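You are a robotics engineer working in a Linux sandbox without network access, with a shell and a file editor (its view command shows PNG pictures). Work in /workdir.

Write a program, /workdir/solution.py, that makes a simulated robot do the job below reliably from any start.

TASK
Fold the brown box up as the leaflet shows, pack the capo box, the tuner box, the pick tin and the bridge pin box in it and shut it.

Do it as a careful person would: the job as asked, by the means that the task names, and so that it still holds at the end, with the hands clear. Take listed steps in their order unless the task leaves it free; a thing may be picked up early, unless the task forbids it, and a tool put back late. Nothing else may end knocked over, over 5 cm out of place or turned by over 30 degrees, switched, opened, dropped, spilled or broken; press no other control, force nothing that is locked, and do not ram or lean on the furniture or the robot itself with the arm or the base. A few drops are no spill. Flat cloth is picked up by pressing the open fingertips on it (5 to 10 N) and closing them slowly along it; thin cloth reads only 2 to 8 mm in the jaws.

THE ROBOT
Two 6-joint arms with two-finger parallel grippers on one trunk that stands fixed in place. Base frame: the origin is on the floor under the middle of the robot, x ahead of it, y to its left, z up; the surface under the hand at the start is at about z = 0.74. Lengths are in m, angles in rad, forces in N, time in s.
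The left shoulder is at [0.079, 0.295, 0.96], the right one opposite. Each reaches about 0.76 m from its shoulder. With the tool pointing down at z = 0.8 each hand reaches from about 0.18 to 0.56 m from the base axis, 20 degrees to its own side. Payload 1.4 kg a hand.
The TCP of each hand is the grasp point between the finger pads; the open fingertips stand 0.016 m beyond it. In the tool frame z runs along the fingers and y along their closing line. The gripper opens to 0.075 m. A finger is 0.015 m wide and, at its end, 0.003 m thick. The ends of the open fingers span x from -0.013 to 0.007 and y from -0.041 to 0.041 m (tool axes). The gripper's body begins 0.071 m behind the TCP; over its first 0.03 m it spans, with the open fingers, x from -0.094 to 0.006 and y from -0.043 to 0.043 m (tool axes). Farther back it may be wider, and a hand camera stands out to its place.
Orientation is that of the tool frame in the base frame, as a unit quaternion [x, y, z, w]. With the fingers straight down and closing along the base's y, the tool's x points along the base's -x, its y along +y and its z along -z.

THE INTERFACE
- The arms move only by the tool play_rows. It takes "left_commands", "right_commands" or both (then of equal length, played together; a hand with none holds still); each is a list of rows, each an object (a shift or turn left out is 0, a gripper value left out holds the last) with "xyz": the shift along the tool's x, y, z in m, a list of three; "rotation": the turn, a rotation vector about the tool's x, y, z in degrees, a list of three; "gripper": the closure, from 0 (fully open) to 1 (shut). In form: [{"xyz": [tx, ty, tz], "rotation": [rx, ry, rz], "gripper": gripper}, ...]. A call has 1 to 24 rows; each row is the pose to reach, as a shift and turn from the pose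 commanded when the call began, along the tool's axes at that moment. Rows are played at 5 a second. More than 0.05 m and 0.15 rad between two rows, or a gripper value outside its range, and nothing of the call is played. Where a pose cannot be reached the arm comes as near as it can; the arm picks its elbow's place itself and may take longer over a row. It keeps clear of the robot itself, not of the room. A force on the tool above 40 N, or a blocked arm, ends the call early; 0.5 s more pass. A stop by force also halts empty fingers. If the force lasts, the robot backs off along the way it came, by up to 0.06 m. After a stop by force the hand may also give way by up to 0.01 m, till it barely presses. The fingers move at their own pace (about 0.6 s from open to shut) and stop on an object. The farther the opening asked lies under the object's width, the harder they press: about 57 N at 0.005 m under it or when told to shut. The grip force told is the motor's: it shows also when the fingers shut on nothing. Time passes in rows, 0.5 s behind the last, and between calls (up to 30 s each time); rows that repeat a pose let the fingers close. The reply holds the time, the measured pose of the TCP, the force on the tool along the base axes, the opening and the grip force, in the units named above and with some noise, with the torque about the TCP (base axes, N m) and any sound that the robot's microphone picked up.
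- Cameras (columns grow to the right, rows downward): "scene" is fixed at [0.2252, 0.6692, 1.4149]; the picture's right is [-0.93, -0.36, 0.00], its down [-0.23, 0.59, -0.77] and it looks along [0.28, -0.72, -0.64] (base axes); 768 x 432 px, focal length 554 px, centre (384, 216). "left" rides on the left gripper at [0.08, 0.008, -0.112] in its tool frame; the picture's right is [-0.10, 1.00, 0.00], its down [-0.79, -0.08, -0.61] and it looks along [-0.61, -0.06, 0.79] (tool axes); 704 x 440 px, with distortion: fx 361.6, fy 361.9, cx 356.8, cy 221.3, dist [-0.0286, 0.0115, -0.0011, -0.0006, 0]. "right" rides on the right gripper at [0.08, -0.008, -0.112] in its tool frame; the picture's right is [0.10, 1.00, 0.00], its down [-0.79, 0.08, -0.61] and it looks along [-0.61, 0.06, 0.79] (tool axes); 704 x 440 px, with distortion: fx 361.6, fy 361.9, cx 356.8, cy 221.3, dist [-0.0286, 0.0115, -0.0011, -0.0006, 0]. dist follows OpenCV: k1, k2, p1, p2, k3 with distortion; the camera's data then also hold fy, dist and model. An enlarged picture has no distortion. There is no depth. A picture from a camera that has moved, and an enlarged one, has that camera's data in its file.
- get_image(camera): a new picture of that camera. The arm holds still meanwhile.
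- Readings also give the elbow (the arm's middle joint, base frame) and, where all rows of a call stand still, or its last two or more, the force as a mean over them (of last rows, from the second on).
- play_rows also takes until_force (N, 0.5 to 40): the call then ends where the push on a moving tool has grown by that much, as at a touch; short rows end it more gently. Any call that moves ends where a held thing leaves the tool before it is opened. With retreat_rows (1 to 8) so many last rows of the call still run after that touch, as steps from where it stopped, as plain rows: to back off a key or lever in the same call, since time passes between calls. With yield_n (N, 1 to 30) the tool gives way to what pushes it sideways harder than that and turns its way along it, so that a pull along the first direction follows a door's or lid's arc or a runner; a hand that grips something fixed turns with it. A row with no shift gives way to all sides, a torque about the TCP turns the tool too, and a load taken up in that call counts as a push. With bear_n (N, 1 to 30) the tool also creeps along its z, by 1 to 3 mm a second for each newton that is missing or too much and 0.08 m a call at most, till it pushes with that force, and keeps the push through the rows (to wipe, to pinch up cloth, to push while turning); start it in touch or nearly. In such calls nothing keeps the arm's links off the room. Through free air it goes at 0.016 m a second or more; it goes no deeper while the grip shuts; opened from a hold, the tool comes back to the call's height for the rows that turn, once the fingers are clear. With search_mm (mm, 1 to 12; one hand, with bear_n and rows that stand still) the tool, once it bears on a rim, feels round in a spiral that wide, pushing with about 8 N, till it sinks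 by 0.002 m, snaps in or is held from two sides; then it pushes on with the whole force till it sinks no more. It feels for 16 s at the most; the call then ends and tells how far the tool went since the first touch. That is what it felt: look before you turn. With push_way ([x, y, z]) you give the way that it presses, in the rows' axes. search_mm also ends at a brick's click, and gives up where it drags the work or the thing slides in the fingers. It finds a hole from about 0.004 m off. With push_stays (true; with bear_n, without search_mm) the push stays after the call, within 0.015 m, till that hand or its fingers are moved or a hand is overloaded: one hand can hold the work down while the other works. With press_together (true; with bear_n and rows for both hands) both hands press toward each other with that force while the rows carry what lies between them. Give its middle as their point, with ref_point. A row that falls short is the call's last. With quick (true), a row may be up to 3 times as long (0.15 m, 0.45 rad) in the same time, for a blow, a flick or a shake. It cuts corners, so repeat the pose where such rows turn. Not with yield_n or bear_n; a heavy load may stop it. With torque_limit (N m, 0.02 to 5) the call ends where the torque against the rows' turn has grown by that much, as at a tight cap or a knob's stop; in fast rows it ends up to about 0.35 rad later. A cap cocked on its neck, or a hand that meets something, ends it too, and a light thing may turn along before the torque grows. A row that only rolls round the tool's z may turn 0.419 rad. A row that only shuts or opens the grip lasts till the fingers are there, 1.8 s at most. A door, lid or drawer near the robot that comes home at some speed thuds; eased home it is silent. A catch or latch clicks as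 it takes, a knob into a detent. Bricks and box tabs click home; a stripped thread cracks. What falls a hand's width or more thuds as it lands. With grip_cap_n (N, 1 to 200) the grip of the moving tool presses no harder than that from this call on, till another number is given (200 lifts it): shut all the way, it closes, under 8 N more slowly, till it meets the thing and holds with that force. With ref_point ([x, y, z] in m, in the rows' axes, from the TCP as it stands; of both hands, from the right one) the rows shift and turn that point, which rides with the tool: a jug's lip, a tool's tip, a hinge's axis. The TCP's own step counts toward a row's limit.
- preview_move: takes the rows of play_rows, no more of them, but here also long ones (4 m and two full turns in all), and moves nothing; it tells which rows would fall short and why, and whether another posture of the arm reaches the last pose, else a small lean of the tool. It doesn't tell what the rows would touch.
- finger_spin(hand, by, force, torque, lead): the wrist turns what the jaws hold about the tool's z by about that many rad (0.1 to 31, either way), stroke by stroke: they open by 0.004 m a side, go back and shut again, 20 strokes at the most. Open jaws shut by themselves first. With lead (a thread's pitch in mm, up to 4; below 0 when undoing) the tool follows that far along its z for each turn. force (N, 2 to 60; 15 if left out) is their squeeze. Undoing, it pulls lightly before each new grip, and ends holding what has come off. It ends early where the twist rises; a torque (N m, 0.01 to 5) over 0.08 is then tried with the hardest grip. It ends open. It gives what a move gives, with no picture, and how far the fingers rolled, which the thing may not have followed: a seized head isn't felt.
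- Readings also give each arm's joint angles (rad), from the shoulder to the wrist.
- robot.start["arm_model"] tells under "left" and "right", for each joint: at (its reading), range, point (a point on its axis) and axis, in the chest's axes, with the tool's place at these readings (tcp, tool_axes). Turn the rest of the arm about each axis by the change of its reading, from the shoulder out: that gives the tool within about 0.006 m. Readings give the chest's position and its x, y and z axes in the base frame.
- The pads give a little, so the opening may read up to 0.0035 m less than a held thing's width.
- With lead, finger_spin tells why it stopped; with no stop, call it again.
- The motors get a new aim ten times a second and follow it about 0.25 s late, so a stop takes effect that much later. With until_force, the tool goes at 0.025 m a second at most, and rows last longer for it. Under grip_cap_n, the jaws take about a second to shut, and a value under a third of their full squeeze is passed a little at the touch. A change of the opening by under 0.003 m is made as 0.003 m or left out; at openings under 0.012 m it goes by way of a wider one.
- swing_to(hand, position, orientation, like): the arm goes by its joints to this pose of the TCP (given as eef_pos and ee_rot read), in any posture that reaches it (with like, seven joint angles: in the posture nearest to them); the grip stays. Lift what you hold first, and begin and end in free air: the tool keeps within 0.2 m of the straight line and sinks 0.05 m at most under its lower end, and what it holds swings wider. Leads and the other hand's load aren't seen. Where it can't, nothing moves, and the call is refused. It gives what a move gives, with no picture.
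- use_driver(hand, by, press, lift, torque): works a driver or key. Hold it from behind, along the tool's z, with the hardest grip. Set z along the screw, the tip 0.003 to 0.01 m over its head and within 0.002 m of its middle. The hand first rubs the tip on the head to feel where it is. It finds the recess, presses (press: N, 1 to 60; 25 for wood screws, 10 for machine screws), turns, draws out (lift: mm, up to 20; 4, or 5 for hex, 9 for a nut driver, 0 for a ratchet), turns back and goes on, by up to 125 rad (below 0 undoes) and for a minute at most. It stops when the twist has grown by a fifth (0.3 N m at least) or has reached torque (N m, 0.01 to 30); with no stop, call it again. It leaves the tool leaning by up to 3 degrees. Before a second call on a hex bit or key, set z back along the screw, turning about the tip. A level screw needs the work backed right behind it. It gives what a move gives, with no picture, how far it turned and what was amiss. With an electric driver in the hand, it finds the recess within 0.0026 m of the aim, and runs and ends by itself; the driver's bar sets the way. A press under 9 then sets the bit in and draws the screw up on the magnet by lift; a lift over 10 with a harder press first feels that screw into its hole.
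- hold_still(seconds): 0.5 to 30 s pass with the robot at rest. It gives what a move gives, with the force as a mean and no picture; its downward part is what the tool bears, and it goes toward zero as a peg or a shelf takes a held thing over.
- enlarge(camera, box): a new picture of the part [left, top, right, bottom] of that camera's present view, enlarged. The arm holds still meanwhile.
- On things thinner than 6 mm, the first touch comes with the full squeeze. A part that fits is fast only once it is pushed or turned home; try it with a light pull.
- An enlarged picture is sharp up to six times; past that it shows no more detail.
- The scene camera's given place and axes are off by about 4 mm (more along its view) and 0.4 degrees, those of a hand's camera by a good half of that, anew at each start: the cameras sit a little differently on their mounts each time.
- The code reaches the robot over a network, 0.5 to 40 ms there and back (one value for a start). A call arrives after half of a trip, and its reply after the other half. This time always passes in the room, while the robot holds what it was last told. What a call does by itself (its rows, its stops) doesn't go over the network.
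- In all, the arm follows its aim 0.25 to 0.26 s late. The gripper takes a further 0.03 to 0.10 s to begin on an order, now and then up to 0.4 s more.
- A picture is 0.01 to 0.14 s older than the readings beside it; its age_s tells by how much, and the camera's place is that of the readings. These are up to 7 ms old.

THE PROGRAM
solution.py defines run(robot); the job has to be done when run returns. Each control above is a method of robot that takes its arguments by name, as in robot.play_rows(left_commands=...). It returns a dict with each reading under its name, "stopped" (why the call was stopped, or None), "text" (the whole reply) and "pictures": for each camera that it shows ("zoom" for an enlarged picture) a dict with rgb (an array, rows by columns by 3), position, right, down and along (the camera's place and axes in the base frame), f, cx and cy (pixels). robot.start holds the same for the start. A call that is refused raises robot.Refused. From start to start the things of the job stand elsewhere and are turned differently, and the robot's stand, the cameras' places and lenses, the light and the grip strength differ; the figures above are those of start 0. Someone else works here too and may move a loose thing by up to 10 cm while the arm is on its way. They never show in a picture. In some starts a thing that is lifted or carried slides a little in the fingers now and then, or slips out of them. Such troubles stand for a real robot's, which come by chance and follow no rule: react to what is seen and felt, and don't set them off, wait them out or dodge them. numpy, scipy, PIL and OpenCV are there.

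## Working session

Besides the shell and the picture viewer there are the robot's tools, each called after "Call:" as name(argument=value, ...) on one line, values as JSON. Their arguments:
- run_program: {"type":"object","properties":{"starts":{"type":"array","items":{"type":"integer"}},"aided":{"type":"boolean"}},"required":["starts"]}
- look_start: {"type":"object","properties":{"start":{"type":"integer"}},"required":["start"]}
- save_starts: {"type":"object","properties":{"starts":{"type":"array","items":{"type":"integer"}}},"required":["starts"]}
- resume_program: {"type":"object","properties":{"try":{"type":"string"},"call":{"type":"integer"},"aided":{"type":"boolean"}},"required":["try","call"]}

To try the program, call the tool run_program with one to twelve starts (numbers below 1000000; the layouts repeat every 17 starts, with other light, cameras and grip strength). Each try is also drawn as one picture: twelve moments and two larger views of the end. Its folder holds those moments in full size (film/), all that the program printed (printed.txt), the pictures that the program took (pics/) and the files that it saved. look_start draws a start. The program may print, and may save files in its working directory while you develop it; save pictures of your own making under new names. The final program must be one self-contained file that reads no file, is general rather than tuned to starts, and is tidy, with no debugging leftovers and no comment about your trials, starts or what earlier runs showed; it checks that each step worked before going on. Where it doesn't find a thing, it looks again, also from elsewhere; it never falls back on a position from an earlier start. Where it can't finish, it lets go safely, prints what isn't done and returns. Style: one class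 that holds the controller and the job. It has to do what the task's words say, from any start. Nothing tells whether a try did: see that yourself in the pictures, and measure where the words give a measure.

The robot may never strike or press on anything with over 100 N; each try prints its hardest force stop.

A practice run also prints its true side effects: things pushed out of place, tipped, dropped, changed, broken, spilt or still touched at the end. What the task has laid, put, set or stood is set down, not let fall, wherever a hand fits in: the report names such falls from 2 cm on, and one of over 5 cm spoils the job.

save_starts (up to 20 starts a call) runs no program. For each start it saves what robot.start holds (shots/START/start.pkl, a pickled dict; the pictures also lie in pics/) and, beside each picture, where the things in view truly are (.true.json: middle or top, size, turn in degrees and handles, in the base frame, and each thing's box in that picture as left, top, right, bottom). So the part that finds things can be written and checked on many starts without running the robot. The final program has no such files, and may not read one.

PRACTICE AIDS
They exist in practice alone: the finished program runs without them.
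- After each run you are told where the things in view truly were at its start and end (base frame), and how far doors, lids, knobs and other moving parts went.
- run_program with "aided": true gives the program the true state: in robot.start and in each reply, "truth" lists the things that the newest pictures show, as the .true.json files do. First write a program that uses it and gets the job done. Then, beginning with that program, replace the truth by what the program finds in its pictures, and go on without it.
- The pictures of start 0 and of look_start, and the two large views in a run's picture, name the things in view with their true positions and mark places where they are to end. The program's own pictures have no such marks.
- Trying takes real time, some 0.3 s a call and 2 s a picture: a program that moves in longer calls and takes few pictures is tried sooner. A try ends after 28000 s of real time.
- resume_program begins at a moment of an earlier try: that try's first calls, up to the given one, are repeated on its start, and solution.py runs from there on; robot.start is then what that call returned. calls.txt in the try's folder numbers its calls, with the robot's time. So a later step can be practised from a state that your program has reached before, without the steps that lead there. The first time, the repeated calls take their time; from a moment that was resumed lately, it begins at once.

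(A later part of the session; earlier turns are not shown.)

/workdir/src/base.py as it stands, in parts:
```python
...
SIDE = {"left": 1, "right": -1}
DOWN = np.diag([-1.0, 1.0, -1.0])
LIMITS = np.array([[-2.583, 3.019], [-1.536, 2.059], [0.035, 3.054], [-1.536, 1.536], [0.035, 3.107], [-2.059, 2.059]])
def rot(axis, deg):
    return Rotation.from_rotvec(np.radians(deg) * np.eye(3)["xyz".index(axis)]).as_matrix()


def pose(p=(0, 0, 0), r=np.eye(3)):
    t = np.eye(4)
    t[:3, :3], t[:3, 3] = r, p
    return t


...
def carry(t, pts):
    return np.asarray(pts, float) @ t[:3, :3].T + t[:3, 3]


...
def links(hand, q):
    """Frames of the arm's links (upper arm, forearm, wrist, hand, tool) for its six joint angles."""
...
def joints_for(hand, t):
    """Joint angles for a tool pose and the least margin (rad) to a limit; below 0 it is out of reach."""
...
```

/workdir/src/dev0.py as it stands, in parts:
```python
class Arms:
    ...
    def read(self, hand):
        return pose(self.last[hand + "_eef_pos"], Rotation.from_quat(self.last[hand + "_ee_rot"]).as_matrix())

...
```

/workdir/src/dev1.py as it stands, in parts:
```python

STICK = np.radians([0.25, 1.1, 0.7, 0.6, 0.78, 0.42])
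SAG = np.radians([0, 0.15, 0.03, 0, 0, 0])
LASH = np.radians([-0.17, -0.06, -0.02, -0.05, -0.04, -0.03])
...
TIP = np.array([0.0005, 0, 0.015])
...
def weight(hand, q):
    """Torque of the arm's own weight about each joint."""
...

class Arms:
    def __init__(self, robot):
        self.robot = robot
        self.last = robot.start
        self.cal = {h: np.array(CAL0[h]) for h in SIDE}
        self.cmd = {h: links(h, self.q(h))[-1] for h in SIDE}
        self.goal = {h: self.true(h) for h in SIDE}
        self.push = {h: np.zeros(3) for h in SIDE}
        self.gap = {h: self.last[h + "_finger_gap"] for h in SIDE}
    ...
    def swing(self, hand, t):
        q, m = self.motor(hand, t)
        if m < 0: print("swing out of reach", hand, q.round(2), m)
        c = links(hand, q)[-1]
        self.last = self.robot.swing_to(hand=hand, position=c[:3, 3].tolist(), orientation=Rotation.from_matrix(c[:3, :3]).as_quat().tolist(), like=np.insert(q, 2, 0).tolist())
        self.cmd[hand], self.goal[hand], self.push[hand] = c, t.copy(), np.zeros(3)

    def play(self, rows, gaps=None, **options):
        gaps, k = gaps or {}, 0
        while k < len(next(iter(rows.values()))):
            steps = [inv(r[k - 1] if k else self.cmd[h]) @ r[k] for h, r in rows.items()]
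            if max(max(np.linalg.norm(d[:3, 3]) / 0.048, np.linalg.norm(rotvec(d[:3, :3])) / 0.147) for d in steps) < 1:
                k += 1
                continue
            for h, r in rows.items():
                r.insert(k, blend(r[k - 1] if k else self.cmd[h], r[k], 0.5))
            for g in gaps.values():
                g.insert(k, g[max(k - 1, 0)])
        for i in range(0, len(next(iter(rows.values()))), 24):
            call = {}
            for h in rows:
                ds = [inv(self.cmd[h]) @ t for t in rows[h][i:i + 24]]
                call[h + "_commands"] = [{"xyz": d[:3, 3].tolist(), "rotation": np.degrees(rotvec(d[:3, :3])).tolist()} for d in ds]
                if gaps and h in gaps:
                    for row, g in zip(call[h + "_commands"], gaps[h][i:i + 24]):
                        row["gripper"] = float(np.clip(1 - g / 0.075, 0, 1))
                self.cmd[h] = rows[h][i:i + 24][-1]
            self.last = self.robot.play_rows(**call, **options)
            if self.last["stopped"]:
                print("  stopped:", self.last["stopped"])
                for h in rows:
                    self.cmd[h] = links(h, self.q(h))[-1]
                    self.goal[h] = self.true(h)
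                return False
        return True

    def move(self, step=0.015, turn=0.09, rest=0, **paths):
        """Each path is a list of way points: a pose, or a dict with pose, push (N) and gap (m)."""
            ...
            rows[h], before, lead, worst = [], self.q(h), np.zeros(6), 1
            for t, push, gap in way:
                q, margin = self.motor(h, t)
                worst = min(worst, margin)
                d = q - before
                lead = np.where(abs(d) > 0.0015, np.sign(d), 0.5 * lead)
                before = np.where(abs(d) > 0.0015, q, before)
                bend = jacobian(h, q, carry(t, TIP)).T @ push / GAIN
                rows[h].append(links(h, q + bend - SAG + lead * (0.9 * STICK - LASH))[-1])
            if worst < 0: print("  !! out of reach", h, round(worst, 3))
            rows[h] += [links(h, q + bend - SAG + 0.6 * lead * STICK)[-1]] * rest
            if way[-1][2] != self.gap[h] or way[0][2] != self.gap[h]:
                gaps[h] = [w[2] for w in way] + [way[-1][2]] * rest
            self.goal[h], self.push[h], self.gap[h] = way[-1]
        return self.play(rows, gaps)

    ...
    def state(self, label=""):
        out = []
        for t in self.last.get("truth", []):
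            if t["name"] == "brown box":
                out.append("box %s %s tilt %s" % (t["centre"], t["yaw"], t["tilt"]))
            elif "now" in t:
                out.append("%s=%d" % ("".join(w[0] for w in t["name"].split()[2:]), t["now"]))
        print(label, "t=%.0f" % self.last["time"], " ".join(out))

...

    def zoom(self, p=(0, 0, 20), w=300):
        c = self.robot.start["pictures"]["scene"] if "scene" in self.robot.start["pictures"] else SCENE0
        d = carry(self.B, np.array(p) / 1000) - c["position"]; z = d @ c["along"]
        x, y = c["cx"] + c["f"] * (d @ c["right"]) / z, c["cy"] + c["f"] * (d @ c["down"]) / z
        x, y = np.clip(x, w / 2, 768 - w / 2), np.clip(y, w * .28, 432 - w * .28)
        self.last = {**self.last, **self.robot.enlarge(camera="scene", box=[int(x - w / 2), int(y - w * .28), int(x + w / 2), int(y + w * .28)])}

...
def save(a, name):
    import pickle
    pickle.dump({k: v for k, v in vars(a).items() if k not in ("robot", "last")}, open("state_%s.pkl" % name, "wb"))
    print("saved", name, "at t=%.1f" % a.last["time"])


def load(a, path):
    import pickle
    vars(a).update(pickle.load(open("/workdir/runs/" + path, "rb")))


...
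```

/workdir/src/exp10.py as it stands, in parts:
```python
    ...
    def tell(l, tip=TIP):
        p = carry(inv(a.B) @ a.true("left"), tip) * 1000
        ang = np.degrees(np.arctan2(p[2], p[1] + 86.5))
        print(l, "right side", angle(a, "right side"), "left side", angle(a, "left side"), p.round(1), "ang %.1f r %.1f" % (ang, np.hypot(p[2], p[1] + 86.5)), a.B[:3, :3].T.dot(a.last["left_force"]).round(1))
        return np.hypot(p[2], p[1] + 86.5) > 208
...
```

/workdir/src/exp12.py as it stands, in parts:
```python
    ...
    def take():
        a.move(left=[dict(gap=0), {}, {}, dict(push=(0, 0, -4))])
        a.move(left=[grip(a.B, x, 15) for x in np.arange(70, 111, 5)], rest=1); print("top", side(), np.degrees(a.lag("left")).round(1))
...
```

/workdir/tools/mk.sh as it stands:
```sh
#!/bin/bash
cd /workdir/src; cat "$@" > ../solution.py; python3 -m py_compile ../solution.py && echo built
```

Call:
resume_program(try="020_start0", call=48, aided=true)

```text
start 0: the program ran to its end; ended at 216 s after 33 calls; force stops 0; side effects: spares box is still touched; picture: runs/021_start0/film.png
truly, at the start (base frame, m): brown box middle [0.412, 0.05, 0.741], turned -84.0 degrees; capo box middle [0.492, 0.26, 0.749], turned -39.0 degrees; brown box inside top [0.414, 0.05, 0.743], turned -84.0 degrees; tuner box middle [0.325, -0.184, 0.749], turned -121.0 degrees; pick tin middle [0.646, 0.278, 0.748], turned -124.0 degrees; bridge pin box middle [0.654, -0.116, 0.748], turned 15.0 degrees; brown box left front ear middle [0.306, 0.148, 0.741], turned to -0.0 degrees (shut 90.0, open 0.0); brown box left side middle [0.4, 0.159, 0.741], turned to 0.0 degrees (shut 90.0, open 0.0); brown box left back ear middle [0.491, 0.169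, 0.741], turned to 0.0 degrees (shut 90.0, open 0.0); brown box front wall middle [0.321, 0.04, 0.741], turned to -0.0 degrees (shut 90.0, open 0.0); patch lead middle [0.353, -0.4, 0.743]; power lead middle [0.353, -0.488, 0.743]; brown box wall top middle [0.295, 0.037, 0.741], turned to -0.0 degrees (shut 90.0, open 0.0); brown box inner wall middle [0.27, 0.034, 0.741], turned to 0.0 degrees (shut 90.0, open 0.0); power lead middle [0.353, -0.312, 0.743]; brown box back wall middle [0.503, 0.06, 0.741], turned to -0.0 degrees (shut 90.0, open 0.0)
truly, at the end (base frame, m): brown box middle [0.414, 0.049, 0.741], turned -88.0 degrees; capo box middle [0.492, 0.26, 0.749], turned -39.0 degrees; brown box inside top [0.415, 0.049, 0.743], turned -88.0 degrees; pick tin middle [0.646, 0.278, 0.748], turned -124.0 degrees; bridge pin box middle [0.654, -0.116, 0.748], turned 15.0 degrees; brown box right side middle [0.418, -0.06, 0.745], turned to 9.3 degrees (shut 90.0, open 0.0); brown box left side middle [0.41, 0.137, 0.764], turned to 85.5 degrees (shut 90.0, open 0.0); brown box left front ear middle [0.32, 0.149, 0.763], turned to -32.7 degrees (shut 90.0, open 0.0); brown box right back ear middle [0.509, -0.056, 0.745], turned to 0.3 degrees (shut 90.0, open 0.0); brown box left back ear middle [0.497, 0.154, 0.763], turned to -32.8 degrees (shut 90.0, open 0.0); brown box right front ear middle [0.324, -0.063, 0.745], turned to 0.1 degrees (shut 90.0, open 0.0); brown box back wall middle [0.505, 0.053, 0.741], turned to 0.1 degrees (shut 90.0, open 0.0); brown box front wall middle [0.322, 0.045, 0.742], turned to 0.2 degrees (shut 90.0, open 0.0); brown box wall top middle [0.296, 0.044, 0.742], turned to 0.0 degrees (shut 90.0, open 0.0); brown box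 inner wall middle [0.271, 0.043, 0.742], turned to -0.0 degrees (shut 90.0, open 0.0); brown box right lid wing middle [0.599, -0.042, 0.742], turned to 1.2 degrees (shut 90.0, open 0.0)
truly, parts that move: brown box left front ear turns from 90 (shut) to 0 (open) degrees: -0 at the start, -48.7 to -0 on the way, -32.7 at the end; brown box left side turns from 90 (shut) to 0 (open) degrees: 0 at the start, 0 to 152.9 on the way, 85.5 at the end; brown box left back ear turns from 90 (shut) to 0 (open) degrees: 0 at the start, -48.7 to 0 on the way, -32.8 at the end; brown box front wall turns from 90 (shut) to 0 (open) degrees: -0 at the start, -0 to 0.7 on the way, 0.2 at the end; brown box wall top turns from 90 (shut) to 0 (open) degrees: -0 at the start, -0 to -0 on the way, 0 at the end; brown box inner wall turns from 90 (shut) to 0 (open) degrees: 0 at the start, 0 to 0 on the way, -0 at the end; brown box back wall turns from 90 (shut) to 0 (open) degrees: -0 at the start, -0.6 to 1.1 on the way, 0.1 at the end; brown box right side turns from 90 (shut) to 0 (open) degrees: 3.2 at the start, 1.5 to 9.3 on the way, 9.3 at the end
top 96.6 [  5.3   8.9 -10.6  12.9  11.4   4.9]
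   open 51.0
top 97.4 [  5.1   8.5 -10.6  14.   10.1   5.8]
held 97.6 [  5.1   8.4 -10.4  13.8   9.8   5.6]
   open 51.9
top 97.8 [  5.3   8.4 -10.8  14.8   9.7   6.4]
flexed 96.6
   open 52.2
to 90 74.2 [ 6.  99.2 30.4] [ 3.   1.4 -2.6]
   back 57.7 t=172 box [0.414, 0.049, 0.741] -88.0 tilt 0 ls=57 rs=9 lfe=0 rbe=0 lbe=0 rfe=0 bw=0 fw=0 wt=0 iw=0
to 110 100.4 [ 1.  85.  29.4] [1.7 3.7 0.6]
   back 57.7 t=177 box [0.414, 0.049, 0.741] -88.0 tilt 0 ls=57 rs=9 lfe=0 rbe=0 lbe=0 rfe=0 bw=0 fw=0 wt=0 iw=0
to 130 123.3 [-2.1 72.2 27.9] [-0.9  3.2  2.7]
   back 64.2 t=184 box [0.414, 0.049, 0.741] -88.0 tilt 0 ls=64 rs=9 lfe=0 rbe=0 rfe=0 lbe=0 bw=0 fw=0 wt=0 iw=0
to 150 138.2 [-4.1 66.3 21.5] [-2.   5.5  9.7]
   back 73.7 t=191 box [0.414, 0.049, 0.741] -88.0 tilt 0 rs=9 ls=73 lfe=-1 rbe=0 rfe=0 lbe=-1 bw=0 fw=0 wt=0 iw=0
to 175 152.9 [-6.  62.6 13. ] [-0.3  8.3 21.1]
   back 85.5 t=201 box [0.414, 0.049, 0.741] -88.0 tilt 0 rs=9 ls=85 lfe=-32 rbe=0 lbe=-32 rfe=0 bw=0 fw=0 wt=0 iw=0
later 85.5
saved c at t=216.4
```

```bash
cd /workdir; cat > src/exp13.py <<'E'

def run(robot):
    import pickle
    a = Arms(robot)
    rng = np.random.default_rng(1)
    data = []
    def go(qs, rest=0):
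        n = int(max(abs(qs[h] - joints_for(h, a.cmd[h])[0]).max() for h in SIDE) / 0.1) + 1
        q0 = {h: joints_for(h, a.cmd[h])[0] for h in SIDE}
        a.play({h: [links(h, q0[h] + (qs[h] - q0[h]) * min(k / n, 1))[-1] for k in range(1, n + 1 + rest)] for h in SIDE})
    for i in range(16):
        qs = {}
        for h, s in SIDE.items():
            while True:
                R = rot("x", -s * rng.uniform(-25, 60)) @ rot("y", rng.uniform(-55, 15)) @ rot("z", rng.uniform(-80, 80)) @ DOWN
                q, m = joints_for(h, pose((rng.uniform(0.25, 0.52), s * rng.uniform(0.15, 0.22), rng.uniform(0.88, 0.92)), R))
                if m > 0.1 and s * links(h, q)[3][1, 3] > 0.15: break
            qs[h] = q
        d = np.radians([2.5, 4, 4, 4, 4, 4]) * rng.choice([-1, 1], 6)
        for sg in (1, -1):
            go({h: qs[h] + sg * d for h in SIDE})
            go(qs)
            first = {h: a.q(h) for h in SIDE}
            a.last = robot.hold_still(seconds=0.6)
            data += [dict(hand=h, cmd=qs[h], q=a.q(h), first=first[h], dir=-sg * np.sign(d), force=a.last[h + "_force"]) for h in SIDE]
    pickle.dump(data, open("lag.pkl", "wb"))
E
tools/mk.sh base.py dev1.py exp13.py
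```

```text
built
```

Call:
run_program(starts=[0,3,11])

```text
start 0: the program ran to its end; ended at 138 s after 96 calls; force stops 0; side effects: none; picture: runs/022_start0/film.png
truly, at the start (base frame, m): brown box middle [0.412, 0.05, 0.741], turned -84.0 degrees; capo box middle [0.492, 0.26, 0.749], turned -39.0 degrees; brown box inside top [0.414, 0.05, 0.743], turned -84.0 degrees; tuner box middle [0.325, -0.184, 0.749], turned -121.0 degrees; pick tin middle [0.646, 0.278, 0.748], turned -124.0 degrees; bridge pin box middle [0.654, -0.116, 0.748], turned 15.0 degrees; brown box left front ear middle [0.306, 0.148, 0.741], turned to -0.0 degrees (shut 90.0, open 0.0); brown box left side middle [0.4, 0.159, 0.741], turned to 0.0 degrees (shut 90.0, open 0.0); brown box left back ear middle [0.491, 0.169, 0.741], turned to 0.0 degrees (shut 90.0, open 0.0); brown box front wall middle [0.321, 0.04, 0.741], turned to -0.0 degrees (shut 90.0, open 0.0); patch lead middle [0.353, -0.4, 0.743]; power lead middle [0.353, -0.488, 0.743]; brown box wall top middle [0.295, 0.037, 0.741], turned to -0.0 degrees (shut 90.0, open 0.0); brown box inner wall middle [0.27, 0.034, 0.741], turned to 0.0 degrees (shut 90.0, open 0.0); power lead middle [0.353, -0.312, 0.743]; brown box back wall middle [0.503, 0.06, 0.741], turned to -0.0 degrees (shut 90.0, open 0.0)
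truly, at the end (base frame, m): brown box middle [0.412, 0.05, 0.741], turned -84.0 degrees; capo box middle [0.492, 0.26, 0.749], turned -39.0 degrees; brown box inside top [0.414, 0.05, 0.743], turned -84.0 degrees; pick tin middle [0.646, 0.278, 0.748], turned -124.0 degrees; bridge pin box middle [0.654, -0.116, 0.748], turned 15.0 degrees; brown box left side middle [0.4, 0.159, 0.741], turned to 0.0 degrees (shut 90.0, open 0.0); brown box left back ear middle [0.491, 0.169, 0.741], turned to 0.0 degrees (shut 90.0, open 0.0); brown box left front ear middle [0.306, 0.148, 0.741], turned to -0.0 degrees (shut 90.0, open 0.0); brown box right back ear middle [0.515, -0.048, 0.741], turned to 0.0 degrees (shut 90.0, open 0.0); brown box left lid wing middle [0.581, 0.169, 0.741], turned to 0.0 degrees (shut 90.0, open 0.0); brown box right side middle [0.424, -0.058, 0.741], turned to 0.0 degrees (shut 90.0, open 0.0); brown box back wall middle [0.503, 0.06, 0.741], turned to -0.0 degrees (shut 90.0, open 0.0); brown box right lid wing middle [0.603, -0.028, 0.741], turned to 0.0 degrees (shut 90.0, open 0.0); brown box front wall middle [0.321, 0.04, 0.741], turned to -0.0 degrees (shut 90.0, open 0.0); patch plug middle [0.47, -0.379, 0.747], turned -90.0 degrees; power lead middle [0.353, -0.312, 0.743]
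truly, parts that move: brown box left front ear turns from 90 (shut) to 0 (open) degrees: -0 at the start, -0 to -0 on the way, -0 at the end; brown box left side turns from 90 (shut) to 0 (open) degrees: 0 at the start, 0 to 0 on the way, 0 at the end; brown box left back ear turns from 90 (shut) to 0 (open) degrees: 0 at the start, 0 to 0 on the way, 0 at the end; brown box front wall turns from 90 (shut) to 0 (open) degrees: -0 at the start, -0 to -0 on the way, -0 at the end; brown box wall top turns from 90 (shut) to 0 (open) degrees: -0 at the start, -0 to -0 on the way, -0 at the end; brown box inner wall turns from 90 (shut) to 0 (open) degrees: 0 at the start, 0 to 0 on the way, 0 at the end; brown box back wall turns from 90 (shut) to 0 (open) degrees: -0 at the start, -0 to -0 on the way, -0 at the end; brown box right front ear turns from 90 (shut) to 0 (open) degrees: -0 at the start, -0 to -0 on the way, -0 at the end

start 3: the program ran to its end; ended at 140 s after 96 calls; force stops 0; side effects: none; picture: runs/022_start3/film.png
truly, at the start (base frame, m): brown box middle [0.424, 0.08, 0.741], turned -80.0 degrees; capo box middle [0.275, 0.27, 0.749], turned 171.0 degrees; brown box inside top [0.426, 0.08, 0.743], turned -80.0 degrees; tuner box middle [0.459, -0.15, 0.749], turned 166.0 degrees; pick tin middle [0.374, 0.27, 0.748], turned 146.0 degrees; bridge pin box middle [0.34, -0.145, 0.748], turned -74.0 degrees; power plug middle [0.41, -0.467, 0.746], turned -90.0 degrees; power plug middle [0.41, -0.509, 0.746], turned -90.0 degrees; power lead middle [0.303, -0.488, 0.743]; brown box left front ear middle [0.313, 0.171, 0.741], turned to -0.0 degrees (shut 90.0, open 0.0); patch plug middle [0.42, -0.421, 0.747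], turned -90.0 degrees; brown box left side middle [0.405, 0.187, 0.741], turned to 0.0 degrees (shut 90.0, open 0.0); patch lead middle [0.303, -0.4, 0.743]; patch plug middle [0.42, -0.379, 0.747], turned -90.0 degrees; power plug middle [0.41, -0.333, 0.746], turned -90.0 degrees; brown box front wall middle [0.334, 0.064, 0.741], turned to -0.0 degrees (shut 90.0, open 0.0)
truly, at the end (base frame, m): brown box middle [0.424, 0.08, 0.741], turned -80.0 degrees; capo box middle [0.275, 0.27, 0.749], turned 171.0 degrees; brown box inside top [0.426, 0.08, 0.743], turned -80.0 degrees; tuner box middle [0.459, -0.15, 0.749], turned 166.0 degrees; pick tin middle [0.374, 0.27, 0.748], turned 146.0 degrees; brown box left side middle [0.405, 0.187, 0.741], turned to 0.0 degrees (shut 90.0, open 0.0); brown box left back ear middle [0.495, 0.203, 0.741], turned to 0.0 degrees (shut 90.0, open 0.0); brown box left front ear middle [0.313, 0.171, 0.741], turned to -0.0 degrees (shut 90.0, open 0.0); brown box back wall middle [0.515, 0.096, 0.741], turned to -0.0 degrees (shut 90.0, open 0.0); brown box left lid wing middle [0.585, 0.209, 0.741], turned to 0.0 degrees (shut 90.0, open 0.0); power plug middle [0.41, -0.291, 0.746], turned -90.0 degrees; brown box front wall middle [0.334, 0.064, 0.741], turned to -0.0 degrees (shut 90.0, open 0.0); brown box right side middle [0.443, -0.028, 0.741], turned to 0.0 degrees (shut 90.0, open 0.0); brown box right back ear middle [0.533, -0.011, 0.741], turned to 0.0 degrees (shut 90.0, open 0.0); power plug middle [0.41, -0.333, 0.746], turned -90.0 degrees; fret brush middle [0.492, 0.417, 0.76], turned -6.0 degrees
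truly, parts that move: brown box left front ear turns from 90 (shut) to 0 (open) degrees: -0 at the start, -0 to -0 on the way, -0 at the end; brown box left side turns from 90 (shut) to 0 (open) degrees: 0 at the start, 0 to 0 on the way, 0 at the end; brown box front wall turns from 90 (shut) to 0 (open) degrees: -0 at the start, -0 to -0 on the way, -0 at the end; brown box right front ear turns from 90 (shut) to 0 (open) degrees: -0 at the start, -0 to -0 on the way, -0 at the end; brown box inner wall turns from 90 (shut) to 0 (open) degrees: 0 at the start, 0 to 0 on the way, 0 at the end; brown box right side turns from 90 (shut) to 0 (open) degrees: 0 at the start, 0 to 0 on the way, 0 at the end; brown box wall top turns from 90 (shut) to 0 (open) degrees: -0 at the start, -0 to -0 on the way, -0 at the end; brown box left back ear turns from 90 (shut) to 0 (open) degrees: 0 at the start, 0 to 0 on the way, 0 at the end

start 11: the program ran to its end; ended at 141 s after 96 calls; force stops 0; side effects: none; picture: runs/022_start11/film.png
truly, at the start (base frame, m): brown box middle [0.366, -0.052, 0.741], turned -80.0 degrees; capo box middle [0.281, 0.149, 0.749], turned 98.0 degrees; brown box inside top [0.367, -0.051, 0.743], turned -80.0 degrees; tuner box middle [0.563, -0.176, 0.749], turned 177.0 degrees; pick tin middle [0.574, 0.168, 0.748], turned 11.0 degrees; bridge pin box middle [0.342, -0.324, 0.748], turned 126.0 degrees; brown box left side middle [0.347, 0.056, 0.741], turned to 0.0 degrees (shut 90.0, open 0.0); brown box left front ear middle [0.254, 0.039, 0.741], turned to -0.0 degrees (shut 90.0, open 0.0); brown box right front ear middle [0.292, -0.175, 0.741], turned to -0.0 degrees (shut 90.0, open 0.0);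 brown box right side middle [0.385, -0.159, 0.741], turned to 0.0 degrees (shut 90.0, open 0.0); brown box left back ear middle [0.437, 0.071, 0.741], turned to 0.0 degrees (shut 90.0, open 0.0); power plug middle [0.36, -0.391, 0.746], turned -90.0 degrees; brown box right back ear middle [0.474, -0.143, 0.741], turned to 0.0 degrees (shut 90.0, open 0.0); brown box front wall middle [0.275, -0.067, 0.741], turned to -0.0 degrees (shut 90.0, open 0.0); brown box wall top middle [0.25, -0.072, 0.741], turned to -0.0 degrees (shut 90.0, open 0.0); power plug middle [0.36, -0.433, 0.746], turned -90.0 degrees
truly, at the end (base frame, m): brown box middle [0.366, -0.052, 0.741], turned -80.0 degrees; capo box middle [0.281, 0.149, 0.749], turned 98.0 degrees; brown box inside top [0.367, -0.051, 0.743], turned -80.0 degrees; tuner box middle [0.563, -0.176, 0.749], turned 177.0 degrees; pick tin middle [0.574, 0.168, 0.748], turned 11.0 degrees; bridge pin box middle [0.342, -0.324, 0.748], turned 126.0 degrees; fret brush middle [0.442, 0.317, 0.76], turned -6.0 degrees; graphite bottle middle [0.512, 0.297, 0.769], turned -90.0 degrees; brown box right back ear middle [0.474, -0.143, 0.741], turned to 0.0 degrees (shut 90.0, open 0.0); brown box right lid wing middle [0.561, -0.118, 0.741], turned to 0.0 degrees (shut 90.0, open 0.0); fretboard oil bottle middle [0.512, 0.357, 0.779], turned -90.0 degrees; brown box left back ear middle [0.437, 0.071, 0.741], turned to 0.0 degrees (shut 90.0, open 0.0); brown box right side middle [0.385, -0.159, 0.741], turned to 0.0 degrees (shut 90.0, open 0.0); wax pot middle [0.437, 0.407, 0.765], turned -90.0 degrees; brown box back wall middle [0.456, -0.036, 0.741], turned to -0.0 degrees (shut 90.0, open 0.0); brown box left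 lid wing middle [0.527, 0.077, 0.741], turned to 0.0 degrees (shut 90.0, open 0.0)
truly, parts that move: brown box left side turns from 90 (shut) to 0 (open) degrees: 0 at the start, 0 to 0 on the way, 0 at the end; brown box left front ear turns from 90 (shut) to 0 (open) degrees: -0 at the start, -0 to -0 on the way, -0 at the end; brown box right front ear turns from 90 (shut) to 0 (open) degrees: -0 at the start, -0 to -0 on the way, -0 at the end; brown box right side turns from 90 (shut) to 0 (open) degrees: 0 at the start, 0 to 0 on the way, 0 at the end; brown box left back ear turns from 90 (shut) to 0 (open) degrees: 0 at the start, 0 to 0 on the way, 0 at the end; brown box right back ear turns from 90 (shut) to 0 (open) degrees: 0 at the start, 0 to 0 on the way, 0 at the end; brown box front wall turns from 90 (shut) to 0 (open) degrees: -0 at the start, -0 to -0 on the way, -0 at the end; brown box wall top turns from 90 (shut) to 0 (open) degrees: -0 at the start, -0 to -0 on the way, -0 at the end
```

```bash
cd /workdir; cat > tools/lagfit.py <<'E'
import pickle,numpy as np
exec(open('/workdir/src/base.py').read()); exec(open('/workdir/src/dev1.py').read())
np.set_printoptions(precision=2,suppress=True,linewidth=170)
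for st in (0,3,11):
  D=pickle.load(open(f'runs/022_start{st}/lag.pkl','rb'))
  for h in SIDE:
    d=[x for x in D if x['hand']==h]
    lag=np.degrees([x['cmd']-x['q'] for x in d]); l1=np.degrees([x['cmd']-x['first'] for x in d]); W=np.array([weight(h,x['cmd']) for x in d]); S=np.array([x['dir'] for x in d])
    out=[]
    for j in range(6):
        A=np.column_stack([np.ones(len(d)),W[:,j],S[:,j],S[:,j]*abs(W[:,j])]) if j else np.column_stack([np.ones(len(d)),0*W[:,j],S[:,j],0*W[:,j]])
        c=np.linalg.lstsq(A,lag[:,j],rcond=None)[0]; r=lag[:,j]-A@c
        out.append('%5.2f %5.2f %4.2f %5.2f (%.2f,%.2f)'%(*c,r.std(),np.mean((l1-lag)[:,j]*S[:,j])))
    print(st,h[0],' | '.join(out))
print(W.min(0),W.max(0))
E
python3 tools/lagfit.py
```

```text
0 l  0.15  0.00 0.23  0.00 (0.14,0.07) |  0.12 -0.02 0.18  0.10 (0.22,0.16) |  0.22 -0.05 0.29  0.09 (0.26,0.13) | -0.14 -0.26 0.57  0.27 (0.33,0.57) |  0.14 -0.56 0.71  0.58 (0.16,0.47) |  0.11 -5.85 0.62 -7.99 (0.25,0.54)
0 r  0.09  0.00 0.29  0.00 (0.20,0.06) |  0.11 -0.03 0.40  0.06 (0.28,0.14) |  0.20 -0.08 -0.64  0.26 (0.31,0.13) | -0.15  0.32 0.43  0.54 (0.26,0.63) |  0.04 -0.40 0.56  0.97 (0.12,0.50) |  0.04 -2.52 0.72 -11.11 (0.22,0.50)
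3 l  0.08  0.00 0.23  0.00 (0.23,0.09) |  0.27 -0.05 0.34  0.10 (0.29,0.16) |  0.26 -0.07 1.50 -0.15 (0.37,0.14) | -0.08  0.12 0.57  0.30 (0.42,0.53) |  0.03 -0.39 0.40  1.32 (0.21,0.52) | -0.02  3.54 0.70  0.56 (0.25,0.52)
3 r  0.07  0.00 0.31  0.00 (0.23,0.08) |  0.16 -0.03 0.44  0.08 (0.28,0.15) |  1.36 -0.29 0.01  0.18 (0.38,0.15) |  0.22 -0.32 0.57  0.35 (0.33,0.56) |  0.00 -0.23 0.44  1.16 (0.14,0.54) |  0.03 -2.98 0.47 16.82 (0.24,0.51)
11 l  0.02  0.00 0.20  0.00 (0.19,0.05) |  0.15 -0.04 0.39  0.10 (0.23,0.13) |  0.33 -0.06 0.94 -0.03 (0.29,0.13) | -0.21 -0.05 0.67  0.28 (0.39,0.44) |  0.11 -0.40 0.56  0.84 (0.17,0.48) |  0.14 -3.27 0.69 -7.30 (0.28,0.51)
11 r -0.00  0.00 0.31  0.00 (0.16,0.09) |  0.10 -0.01 0.21  0.10 (0.28,0.14) | -0.69  0.08 0.06  0.16 (0.23,0.14) | -0.10 -0.01 0.63  0.17 (0.22,0.59) |  0.06 -0.48 0.62  0.66 (0.15,0.51) |  0.00  2.26 0.45  1.23 (0.17,0.55)
[ 0.    1.44  4.28  0.13 -0.18 -0.02] [0.   9.95 5.89 1.31 0.39 0.02]
```

```bash
cd /workdir; cat > src/model.py <<'E'

# The blank in mm: u runs from the front to the lid, v to the left; hinges lie at mid thickness.
HALF = 1.4
MIRROR = np.diag([1.0, -1.0, 1.0, 1.0])
PANELS = {  # name: parent, point on the hinge, hinge axis, outline (left half, or the left one of a pair)
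    "floor": (None, None, None, [(-69.1, 0), (-69.1, 86.5), (69, 86.5), (69, 0)]),
    "front": ("floor", (-69.1, 0), (0, 1), [(-69.1, 0), (-69.1, 86.6), (-114.1, 86.6), (-114.1, 0)]),
    "top": ("front", (-114.1, 0), (0, 1), [(-114.1, 0), (-114.1, 82.6), (-120.9, 82.6), (-120.9, 0)]),
    "inner": ("top", (-120.9, 0), (0, 1), [(-120.9, 0), (-120.9, 82.6), (-162.3, 79.7), (-162.3, 64.5), (-165.2, 63), (-165.2, 31), (-162.3, 29), (-162.3, 0)]),
    "back": ("floor", (69, 0), (0, -1), [(69, 0), (69, 85.2), (114, 85.2), (114, 0)]),
    "lid": ("back", (114, 0), (0, -1), [(114, 0), (114, 81.8), (240, 81.8), (240, 0)]),
    "tuck": ("lid", (240, 0), (0, -1), [(240, 0), (240, 76.1), (276, 63.8), (276, 0)]),
    "side": ("floor", (0, 86.5), (1, 0), [(-65.7, 86.5), (-65.7, 130), (65.7, 130), (65.7, 86.5)]),
    "fear": ("side", (-65.7, 0), (0, 1), [(-65.7, 88.7), (-123.3, 88.7), (-123.3, 118.2), (-103.5, 128.1), (-65.7, 128.1)]),
    "bear": ("side", (65.7, 0), (0, -1), [(65.7, 88.7), (117.1, 88.7), (117.1, 118.2), (97.3, 128.1), (65.7, 128.1)]),
    "wing": ("lid", (0, 81.8), (1, 0), [(119.7, 81.8), (121.4, 87.5), (126, 94.1), (134.3, 101.9), (145.7, 109.7), (159.2, 116.9), (219.2, 116.9), (233, 81.8)]),
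}
FINGER = np.array([(15, -5, 2.5), (-12, -29, 6), (-33, -52, 14), (-44, -72, 20), (-52, -94, 24), (-62, -94, 24)])  # z, far edge, thickness


def hinge(point, axis, deg):
    p = np.array([*point, HALF]) / 1000
    r = Rotation.from_rotvec(np.radians(deg) * np.array([*axis, 0.0])).as_matrix()
    return pose(p - r @ p, r)


def folded(name, angles):
    """Carries the flat blank's points of a (left) panel to their place at these fold angles."""
    parent, point, axis, _ = PANELS[name]
    return np.eye(4) if parent is None else folded(parent, angles) @ hinge(point, axis, angles.get(name, 0))


def outline(name):
    pts = np.array(PANELS[name][3], float)
    return np.vstack([pts[1:-1], pts[-2:0:-1] * (1, -1)]) if pts[0, 1] == 0 else pts


def finger_points(gap):
    """Points on the edges of both fingers, in the tool frame."""
    z = np.r_[np.arange(15, -33, -1.0), np.arange(-33, -63, -3.0)]
    far, thick = (np.interp(-z, -FINGER[:, 0], FINGER[:, k]) for k in (1, 2))
    return np.vstack([np.column_stack([x + 0 * z, s * (gap * 500 + t), z]) for s in (1, -1) for x in (6, far, (6 + far) / 2) for t in (0 * z, thick)]) / 1000


def inside(poly, pts):
    from_, to = poly, np.roll(poly, -1, 0)
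    x, y = pts[:, :1], pts[:, 1:2]
    crosses = ((from_[:, 1] > y) != (to[:, 1] > y)) & (x < from_[:, 0] + (y - from_[:, 1]) * (to[:, 0] - from_[:, 0]) / (to[:, 1] - from_[:, 1] + 1e-12))
    return crosses.sum(1) % 2 == 1


def against(name, angles, spot, r, gap=0.0, finger=0, clear=0.0, face=-1):
    """Tool pose with a fingertip over the spot (flat mm) of a panel and the finger just touching its outer (-1) or inner (1) face."""
    f = folded(name, angles)
    local = f[:3, :3].T @ r
    tip = np.array([0.0005, finger * (gap / 2 + 0.001), 0.015])
    pts = finger_points(gap)
    pts = ((pts[pts[:, 1] * finger >= 0] - tip) @ local.T) * 1000 + (*spot, 0)
    near = pts[inside(outline(name), pts)]
    lift = HALF + face * (HALF + clear - (face * near[:, 2]).min() if len(near) else HALF + clear)
    return f @ pose(np.array([*spot, lift]) / 1000 - local @ tip, local)
E
python3 - <<'E'
s=open('/workdir/src/dev1.py').read()
s=s.replace('''STICK = np.radians([0.25, 1.1, 0.7, 0.6, 0.78, 0.42])
SAG = np.radians([0, 0.15, 0.03, 0, 0, 0])''','''STICK = np.radians([[0.26, 0.33, 0.75, 0.57, 0.55, 0.62], [0, 0.09, 0, 0.3, 0.9, 0]])
SAG = np.radians([[0.05, 0.15, -0.08, -0.1, 0.05, 0.05], [0, -0.03, 0, 0, -0.4, 0]])''')
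s=s.replace('''                rows[h].append(links(h, q + bend - SAG + lead * (0.9 * STICK - LASH))[-1])
''','''                load = weight(h, q)
                stick, held = STICK[0] + STICK[1] * abs(load), q + bend + SAG[0] + SAG[1] * load
                rows[h].append(within(h, held + lead * (0.9 * stick - LASH)))
''').replace("[links(h, q + bend - SAG + 0.6 * lead * STICK)[-1]] * rest","[within(h, held + 0.6 * lead * stick)] * rest")
s=s.replace('''class Arms:''','''def within(hand, q):
    """The tool pose at these joint angles, cut to what the arm can take."""
    return links(hand, np.clip(q, LIMITS[:, 0] + (0.01, 0.01, 0.55, 0.01, 0.05, 0.01), LIMITS[:, 1] - 0.01))[-1]


class Arms:''')
s=s.replace('''            if self.last["stopped"]:
''','''            for k, v in self.last.items():
                if "short" in k: print("  SHORT", k, v)
            if "short" in self.last["text"] and not any("short" in k for k in self.last): print("  SHORT", [l for l in self.last["text"].split("\\n") if "short" in l])
            if self.last["stopped"]:
''')
s=s.replace('''out.append("%s=%d" % ("".join(w[0] for w in t["name"].split()[2:]), t["now"]))''','''if abs(t["now"]) > 1: out.append("%s=%d" % ("".join(w[0] for w in t["name"].split()[2:]), round(t["now"])))''')
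s=s.replace('''        print(label, "t=%.0f" % self.last["time"], " ".join(out))''','''        print(label, "t=%.0f" % self.last["time"], " ".join(out[:1] + sorted(out[1:])))''')
s=s.replace('''    def zoom(''','''    def sync(self):
        """Box frame from the truth (aided runs)."""
        T = {t["name"]: t for t in self.last["truth"]}
        b = T["brown box"]
        self.B = pose((*b["centre"][:2], 0.74), rot("z", b["yaw"] + 90))

    def P(self, s, t):
        """A pose of the box frame, mirrored for s = -1, in the base frame."""
        return self.B @ (t if s > 0 else MIRROR @ t @ MIRROR)

    def F(self, s, f):
        return self.B[:3, :3] @ (np.array(f) * (1, s, 1))

    def zoom(''')
s+='''

def at(p, r, tip=TIP):
    return pose(np.array(p) / 1000 - r @ np.array(tip), r)


def lean(side=0, front=0, spin=0):
    """Tool axes for the left hand: its body leans to its own side and to the front of the box; spin 90 turns the camera to its own side."""
    return rot("y", -front) @ rot("x", -side) @ rot("z", -spin) @ DOWN


HAND = {1: "left", -1: "right"}
'''
open('/workdir/src/dev2.py','w').write(s)
E
cat > tools/lib.py <<'E'
import numpy as np
for f in ('base','model','dev2'): exec(open('/workdir/src/%s.py'%f).read())
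np.set_printoptions(precision=2,suppress=True,linewidth=170)
E
python3 - <<'E'
exec(open('/workdir/tools/lib.py').read())
B=pose((0.412,0.05,0.74),rot('z',6))
for th in (15,30,60,90,120,155):
    t=against('side',{'side':th},(0,120),lean(45,10))
    print(th,carry(t,TIP)*1000,joints_for('left',B@t))
print(lean(0,0,90))
q=np.array([0,1,0.4,0,1.5,0]);print(joints_for('left',links('left',q)[-1]))
q=np.array([0,1,0.7,0,1.5,0]);print(joints_for('left',links('left',q)[-1]))
E
```

```text
15 [  0.   122.54  -3.65] (array([-0.  ,  0.73,  2.1 ,  0.04,  0.81,  0.14]), np.float64(0.7725065751840747))
30 [  0.   120.36   9.76] (array([0.  , 0.68, 2.11, 0.07, 0.81, 0.14]), np.float64(0.7741884333827349))
60 [  0.   106.96  28.27] (array([0.04, 0.63, 2.11, 0.1 , 0.82, 0.2 ]), np.float64(0.7852212897436651))
90 [ 0.   89.67 34.9 ] (array([0.09, 0.61, 2.11, 0.07, 0.84, 0.26]), np.float64(0.8010468750109486))
120 [ 0.   71.95 31.68] (array([0.14, 0.62, 2.1 , 0.02, 0.85, 0.32]), np.float64(0.818857108816642))
155 [ 0.   57.45 18.36] (array([ 0.18,  0.67,  2.1 , -0.05,  0.87,  0.37]), np.float64(0.8344109483304325))
[[-0.  1.  0.]
 [ 1.  0.  0.]
 [ 0.  0. -1.]]
(array([-0. ,  1. ,  0.4,  0. ,  1.5,  0. ]), np.float64(-0.051766474588261224))
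(array([-0. ,  1. ,  0.7, -0. ,  1.5,  0. ]), np.float64(0.00788626733542297))
```

```bash
cd /workdir; cat > src/ops.py <<'E'

EDGE = np.array([0.006, 0, 0.015])


def seesaw(a, s=1, top=45, u=-20):
    me, other = HAND[s], HAND[-s]
    hold = lambda z: a.P(-s, at((u, 123, z), lean(20, 0, 90), EDGE))
    pad = EDGE + (0, 0.0375, 0)
    def arc(ang, N=4.5, out=0, up=0):
        c, n, T = np.cos(np.radians(ang)), np.sin(np.radians(ang)), min(ang / 20, 1) * 1.4
        return dict(pose=a.P(s, at((u, -86.5 + (216.5 + out) * c, (216.5 + out) * n + up), lean(6 - 0.5 * ang, 3 + 0.4 * ang), pad)), push=a.F(s, (0, -N * c - T * n, -N * n + T * c)) * (N > 0))
    a.swing(other, hold(60))
    a.swing(me, arc(0, 0, 8, 50)["pose"])
    a.move(**{other: hold(15), me: arc(0, 0, 7, 15)}, rest=1)
    a.move(**{other: [hold(3), dict(push=(0, 0, -18))], me: [arc(0, 0, 4), dict(push=(0, 0, -4))]}, step=0.006)
    a.move(**{me: dict(pose=arc(0)["pose"], push=a.F(s, (0, -4.5, -4)))}, step=0.002, rest=1)
    a.move(**{me: [arc(x) for x in (0.5, 2, 5, 9, *range(13, top + 1, 4), top - 6, top - 12, top - 18, top - 24)]})
    a.state("seesaw back")
    a.move(**{me: [arc(top - 26, 0), arc(top - 26, 0, 25)]})
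    a.state("seesaw")


def hold_floor(a, s, z, u=0, v=10):
    return a.P(s, at((u, v, z), lean(25, 5, 90), EDGE))


def side_up(a, s, top=150, first=False):
    me, other = HAND[s], HAND[-s]
    R = lean(48, 12)
    def on(x, F=0):
        t = against("side", {"side": x}, (0, 121), R)
        t[2, 3] += max(0, 0.006 - carry(t, TIP)[2])
        return dict(pose=a.P(s, t), push=a.F(s, F * np.array((0, -np.sin(np.radians(x)), np.cos(np.radians(x))))))
    if first:
        a.move(**{me: [dict(pose=a.P(s, at((0, 150, 50), R)), gap=0), a.P(s, at((0, 140, 14), R)), a.P(s, at((0, 114, 10), R))]}, turn=0.14)
        a.move(**{other: [dict(push=(0, 0, 0)), pose((0, 0, 0.05)) @ a.goal[other], hold_floor(a, -s, 55), hold_floor(a, -s, 3), dict(push=(0, 0, -22))]})
        a.state("held")
    else:
        a.move(**{other: [dict(pose=hold_floor(a, -s, 70), gap=0.075), hold_floor(a, -s, 12)], me: [dict(pose=a.P(s, at((0, 150, 70), R)), gap=0), a.P(s, at((0, 138, 12), R))]}, turn=0.14, step=0.025)
        a.move(**{other: [hold_floor(a, -s, 3), dict(push=(0, 0, -22))], me: [a.P(s, at((0, 135, 6), R)), a.P(s, at((0, 120, 6), R))]}, step=0.006)
        a.state("under")
    a.move(**{me: [on(x, 5) for x in range(35, top + 1, 5)]}, rest=1)
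    a.state("top"); a.tell(me)
    return on
E
cat > src/exp14.py <<'E'

def run(robot):
    np.set_printoptions(suppress=True, linewidth=150)
    a = Arms(robot)
    a.B = pose((0.412, 0.05, 0.74), rot("z", 6.2))
    seesaw(a)
    for s in (1, -1):
        me, other = HAND[s], HAND[-s]
        on = side_up(a, s, 145, first=s > 0)
        a.move(**{me: [on(x, (x - 80) / 14) for x in range(135, 74, -15)]}); a.state("  back")
        if s < 0:
            a.move(**{me: [on(x, 5) for x in range(90, 151, 15)] + [on(155, 10)]}, rest=1); a.state("top2"); a.tell(me)
            a.move(**{me: [on(x, (x - 80) / 14) for x in range(135, 74, -15)]}); a.state("  back")
        a.move(**{me: [dict(pose=a.P(s, at((0, 130, 50), lean(40, 12))), push=(0, 0, 0)), a.P(s, at((0, 130, 80), lean(30, 10, 30)))], other: [dict(push=(0, 0, 0)), hold_floor(a, -s, 80, v=100)]}, step=0.025)
        a.state("off"); a.sync()
    save(a, "a")
E
tools/mk.sh base.py model.py dev2.py ops.py exp14.py
```

```text
built
```

Call:
run_program(starts=[0], aided=true)

```text
start 0: the program ran to its end; ended at 61 s after 22 calls; force stops 0; side effects: none; picture: runs/023_start0/film.png
truly, at the start (base frame, m): brown box middle [0.412, 0.05, 0.741], turned -84.0 degrees; capo box middle [0.492, 0.26, 0.749], turned -39.0 degrees; brown box inside top [0.414, 0.05, 0.743], turned -84.0 degrees; tuner box middle [0.325, -0.184, 0.749], turned -121.0 degrees; pick tin middle [0.646, 0.278, 0.748], turned -124.0 degrees; bridge pin box middle [0.654, -0.116, 0.748], turned 15.0 degrees; brown box left front ear middle [0.306, 0.148, 0.741], turned to -0.0 degrees (shut 90.0, open 0.0); brown box left side middle [0.4, 0.159, 0.741], turned to 0.0 degrees (shut 90.0, open 0.0); brown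 box left back ear middle [0.491, 0.169, 0.741], turned to 0.0 degrees (shut 90.0, open 0.0); brown box front wall middle [0.321, 0.04, 0.741], turned to -0.0 degrees (shut 90.0, open 0.0); patch lead middle [0.353, -0.4, 0.743]; power lead middle [0.353, -0.488, 0.743]; brown box wall top middle [0.295, 0.037, 0.741], turned to -0.0 degrees (shut 90.0, open 0.0); brown box inner wall middle [0.27, 0.034, 0.741], turned to 0.0 degrees (shut 90.0, open 0.0); power lead middle [0.353, -0.312, 0.743]; brown box back wall middle [0.503, 0.06, 0.741], turned to -0.0 degrees (shut 90.0, open 0.0)
truly, at the end (base frame, m): brown box middle [0.412, 0.05, 0.741], turned -84.0 degrees; capo box middle [0.492, 0.26, 0.749], turned -39.0 degrees; brown box inside top [0.414, 0.05, 0.743], turned -84.0 degrees; tuner box middle [0.325, -0.184, 0.749], turned -121.0 degrees; pick tin middle [0.646, 0.278, 0.748], turned -124.0 degrees; bridge pin box middle [0.654, -0.116, 0.748], turned 15.0 degrees; brown box right side middle [0.424, -0.058, 0.743], turned to 3.2 degrees (shut 90.0, open 0.0); brown box left side middle [0.4, 0.159, 0.742], turned to 0.8 degrees (shut 90.0, open 0.0); brown box left back ear middle [0.491, 0.168, 0.742], turned to 0.4 degrees (shut 90.0, open 0.0); brown box right front ear middle [0.33, -0.068, 0.743], turned to 0.3 degrees (shut 90.0, open 0.0); brown box right back ear middle [0.515, -0.048, 0.743], turned to 0.1 degrees (shut 90.0, open 0.0); brown box left front ear middle [0.307, 0.148, 0.742], turned to -0.0 degrees (shut 90.0, open 0.0); brown box back wall middle [0.503, 0.06, 0.741], turned to 0.0 degrees (shut 90.0, open 0.0); brown box front wall middle [0.321, 0.04, 0.742], turned to 0.1 degrees (shut 90.0, open 0.0); brown box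 wall top middle [0.295, 0.037, 0.742], turned to 0.0 degrees (shut 90.0, open 0.0); brown box inner wall middle [0.27, 0.034, 0.742], turned to 0.0 degrees (shut 90.0, open 0.0)
truly, parts that move: brown box left front ear turns from 90 (shut) to 0 (open) degrees: -0 at the start, -0.1 to -0 on the way, -0 at the end; brown box left side turns from 90 (shut) to 0 (open) degrees: 0 at the start, 0 to 3.9 on the way, 0.8 at the end; brown box left back ear turns from 90 (shut) to 0 (open) degrees: 0 at the start, -0.1 to 0.5 on the way, 0.4 at the end; brown box front wall turns from 90 (shut) to 0 (open) degrees: -0 at the start, -0 to 0.1 on the way, 0.1 at the end; brown box wall top turns from 90 (shut) to 0 (open) degrees: -0 at the start, -0 to -0 on the way, 0 at the end; brown box inner wall turns from 90 (shut) to 0 (open) degrees: 0 at the start, 0 to 0 on the way, 0 at the end; brown box back wall turns from 90 (shut) to 0 (open) degrees: -0 at the start, -0.1 to 2.9 on the way, 0 at the end; brown box right side turns from 90 (shut) to 0 (open) degrees: 0 at the start, -0.1 to 13.2 on the way, 3.2 at the end
seesaw back t=13 box [0.413, 0.045, 0.775] -84.0 tilt 20 bw=3 ls=4 rs=13
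seesaw t=14 box [0.412, 0.05, 0.743] -84.0 tilt 1
held t=26 box [0.412, 0.05, 0.741] -84.0 tilt 0 rs=3
top t=32 box [0.412, 0.05, 0.741] -84.0 tilt 0 rs=3
 l tip [-4.3 59.7 17.5] err [-4.3 -0.2 -6. ] lag [ 0.2  0.8 -0.1 -0.2  0.8  0.4] F [-0.3, 0.2, 1.1]
  back t=33 box [0.412, 0.05, 0.741] -84.0 tilt 0 rs=3
off t=37 box [0.412, 0.05, 0.741] -84.0 tilt 0 rs=3
under t=44 box [0.412, 0.05, 0.741] -84.0 tilt 0 rs=3
top t=51 box [0.412, 0.05, 0.741] -84.0 tilt 0 rs=3
 r tip [ -9.2 -59.1  13.7] err [-9.2  0.8 -9.8] lag [ 0.1  1.  -0.4 -0.8  0.8  0.5] F [-2.5, -1.2, 1.4]
  back t=52 box [0.412, 0.05, 0.741] -84.0 tilt 0 rs=3
top2 t=55 box [0.412, 0.05, 0.741] -84.0 tilt 0 rs=3
 r tip [-11.6 -59.4   3.6] err [-11.6  -2.8 -15.4] lag [ 0.5  2.1  0.1  0.   2.6 -0.2] F [-1.9, -2.1, 5.9]
  back t=57 box [0.412, 0.05, 0.741] -84.0 tilt 0 rs=3
off t=61 box [0.412, 0.05, 0.741] -84.0 tilt 0 rs=3
saved a at t=61.1
```

```bash
cd /workdir; sed -i 's/at((u, 123, z), lean(20, 0, 90), EDGE)/at((u, 102, z), lean(22, 0, 90), EDGE)/' src/ops.py; sed -i 's/^    seesaw(a)$/    seesaw(a)\n    if not angle(a, "right side") > 6: return/' src/exp14.py; tools/mk.sh base.py model.py dev2.py ops.py exp14.py
```

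```text
built
```

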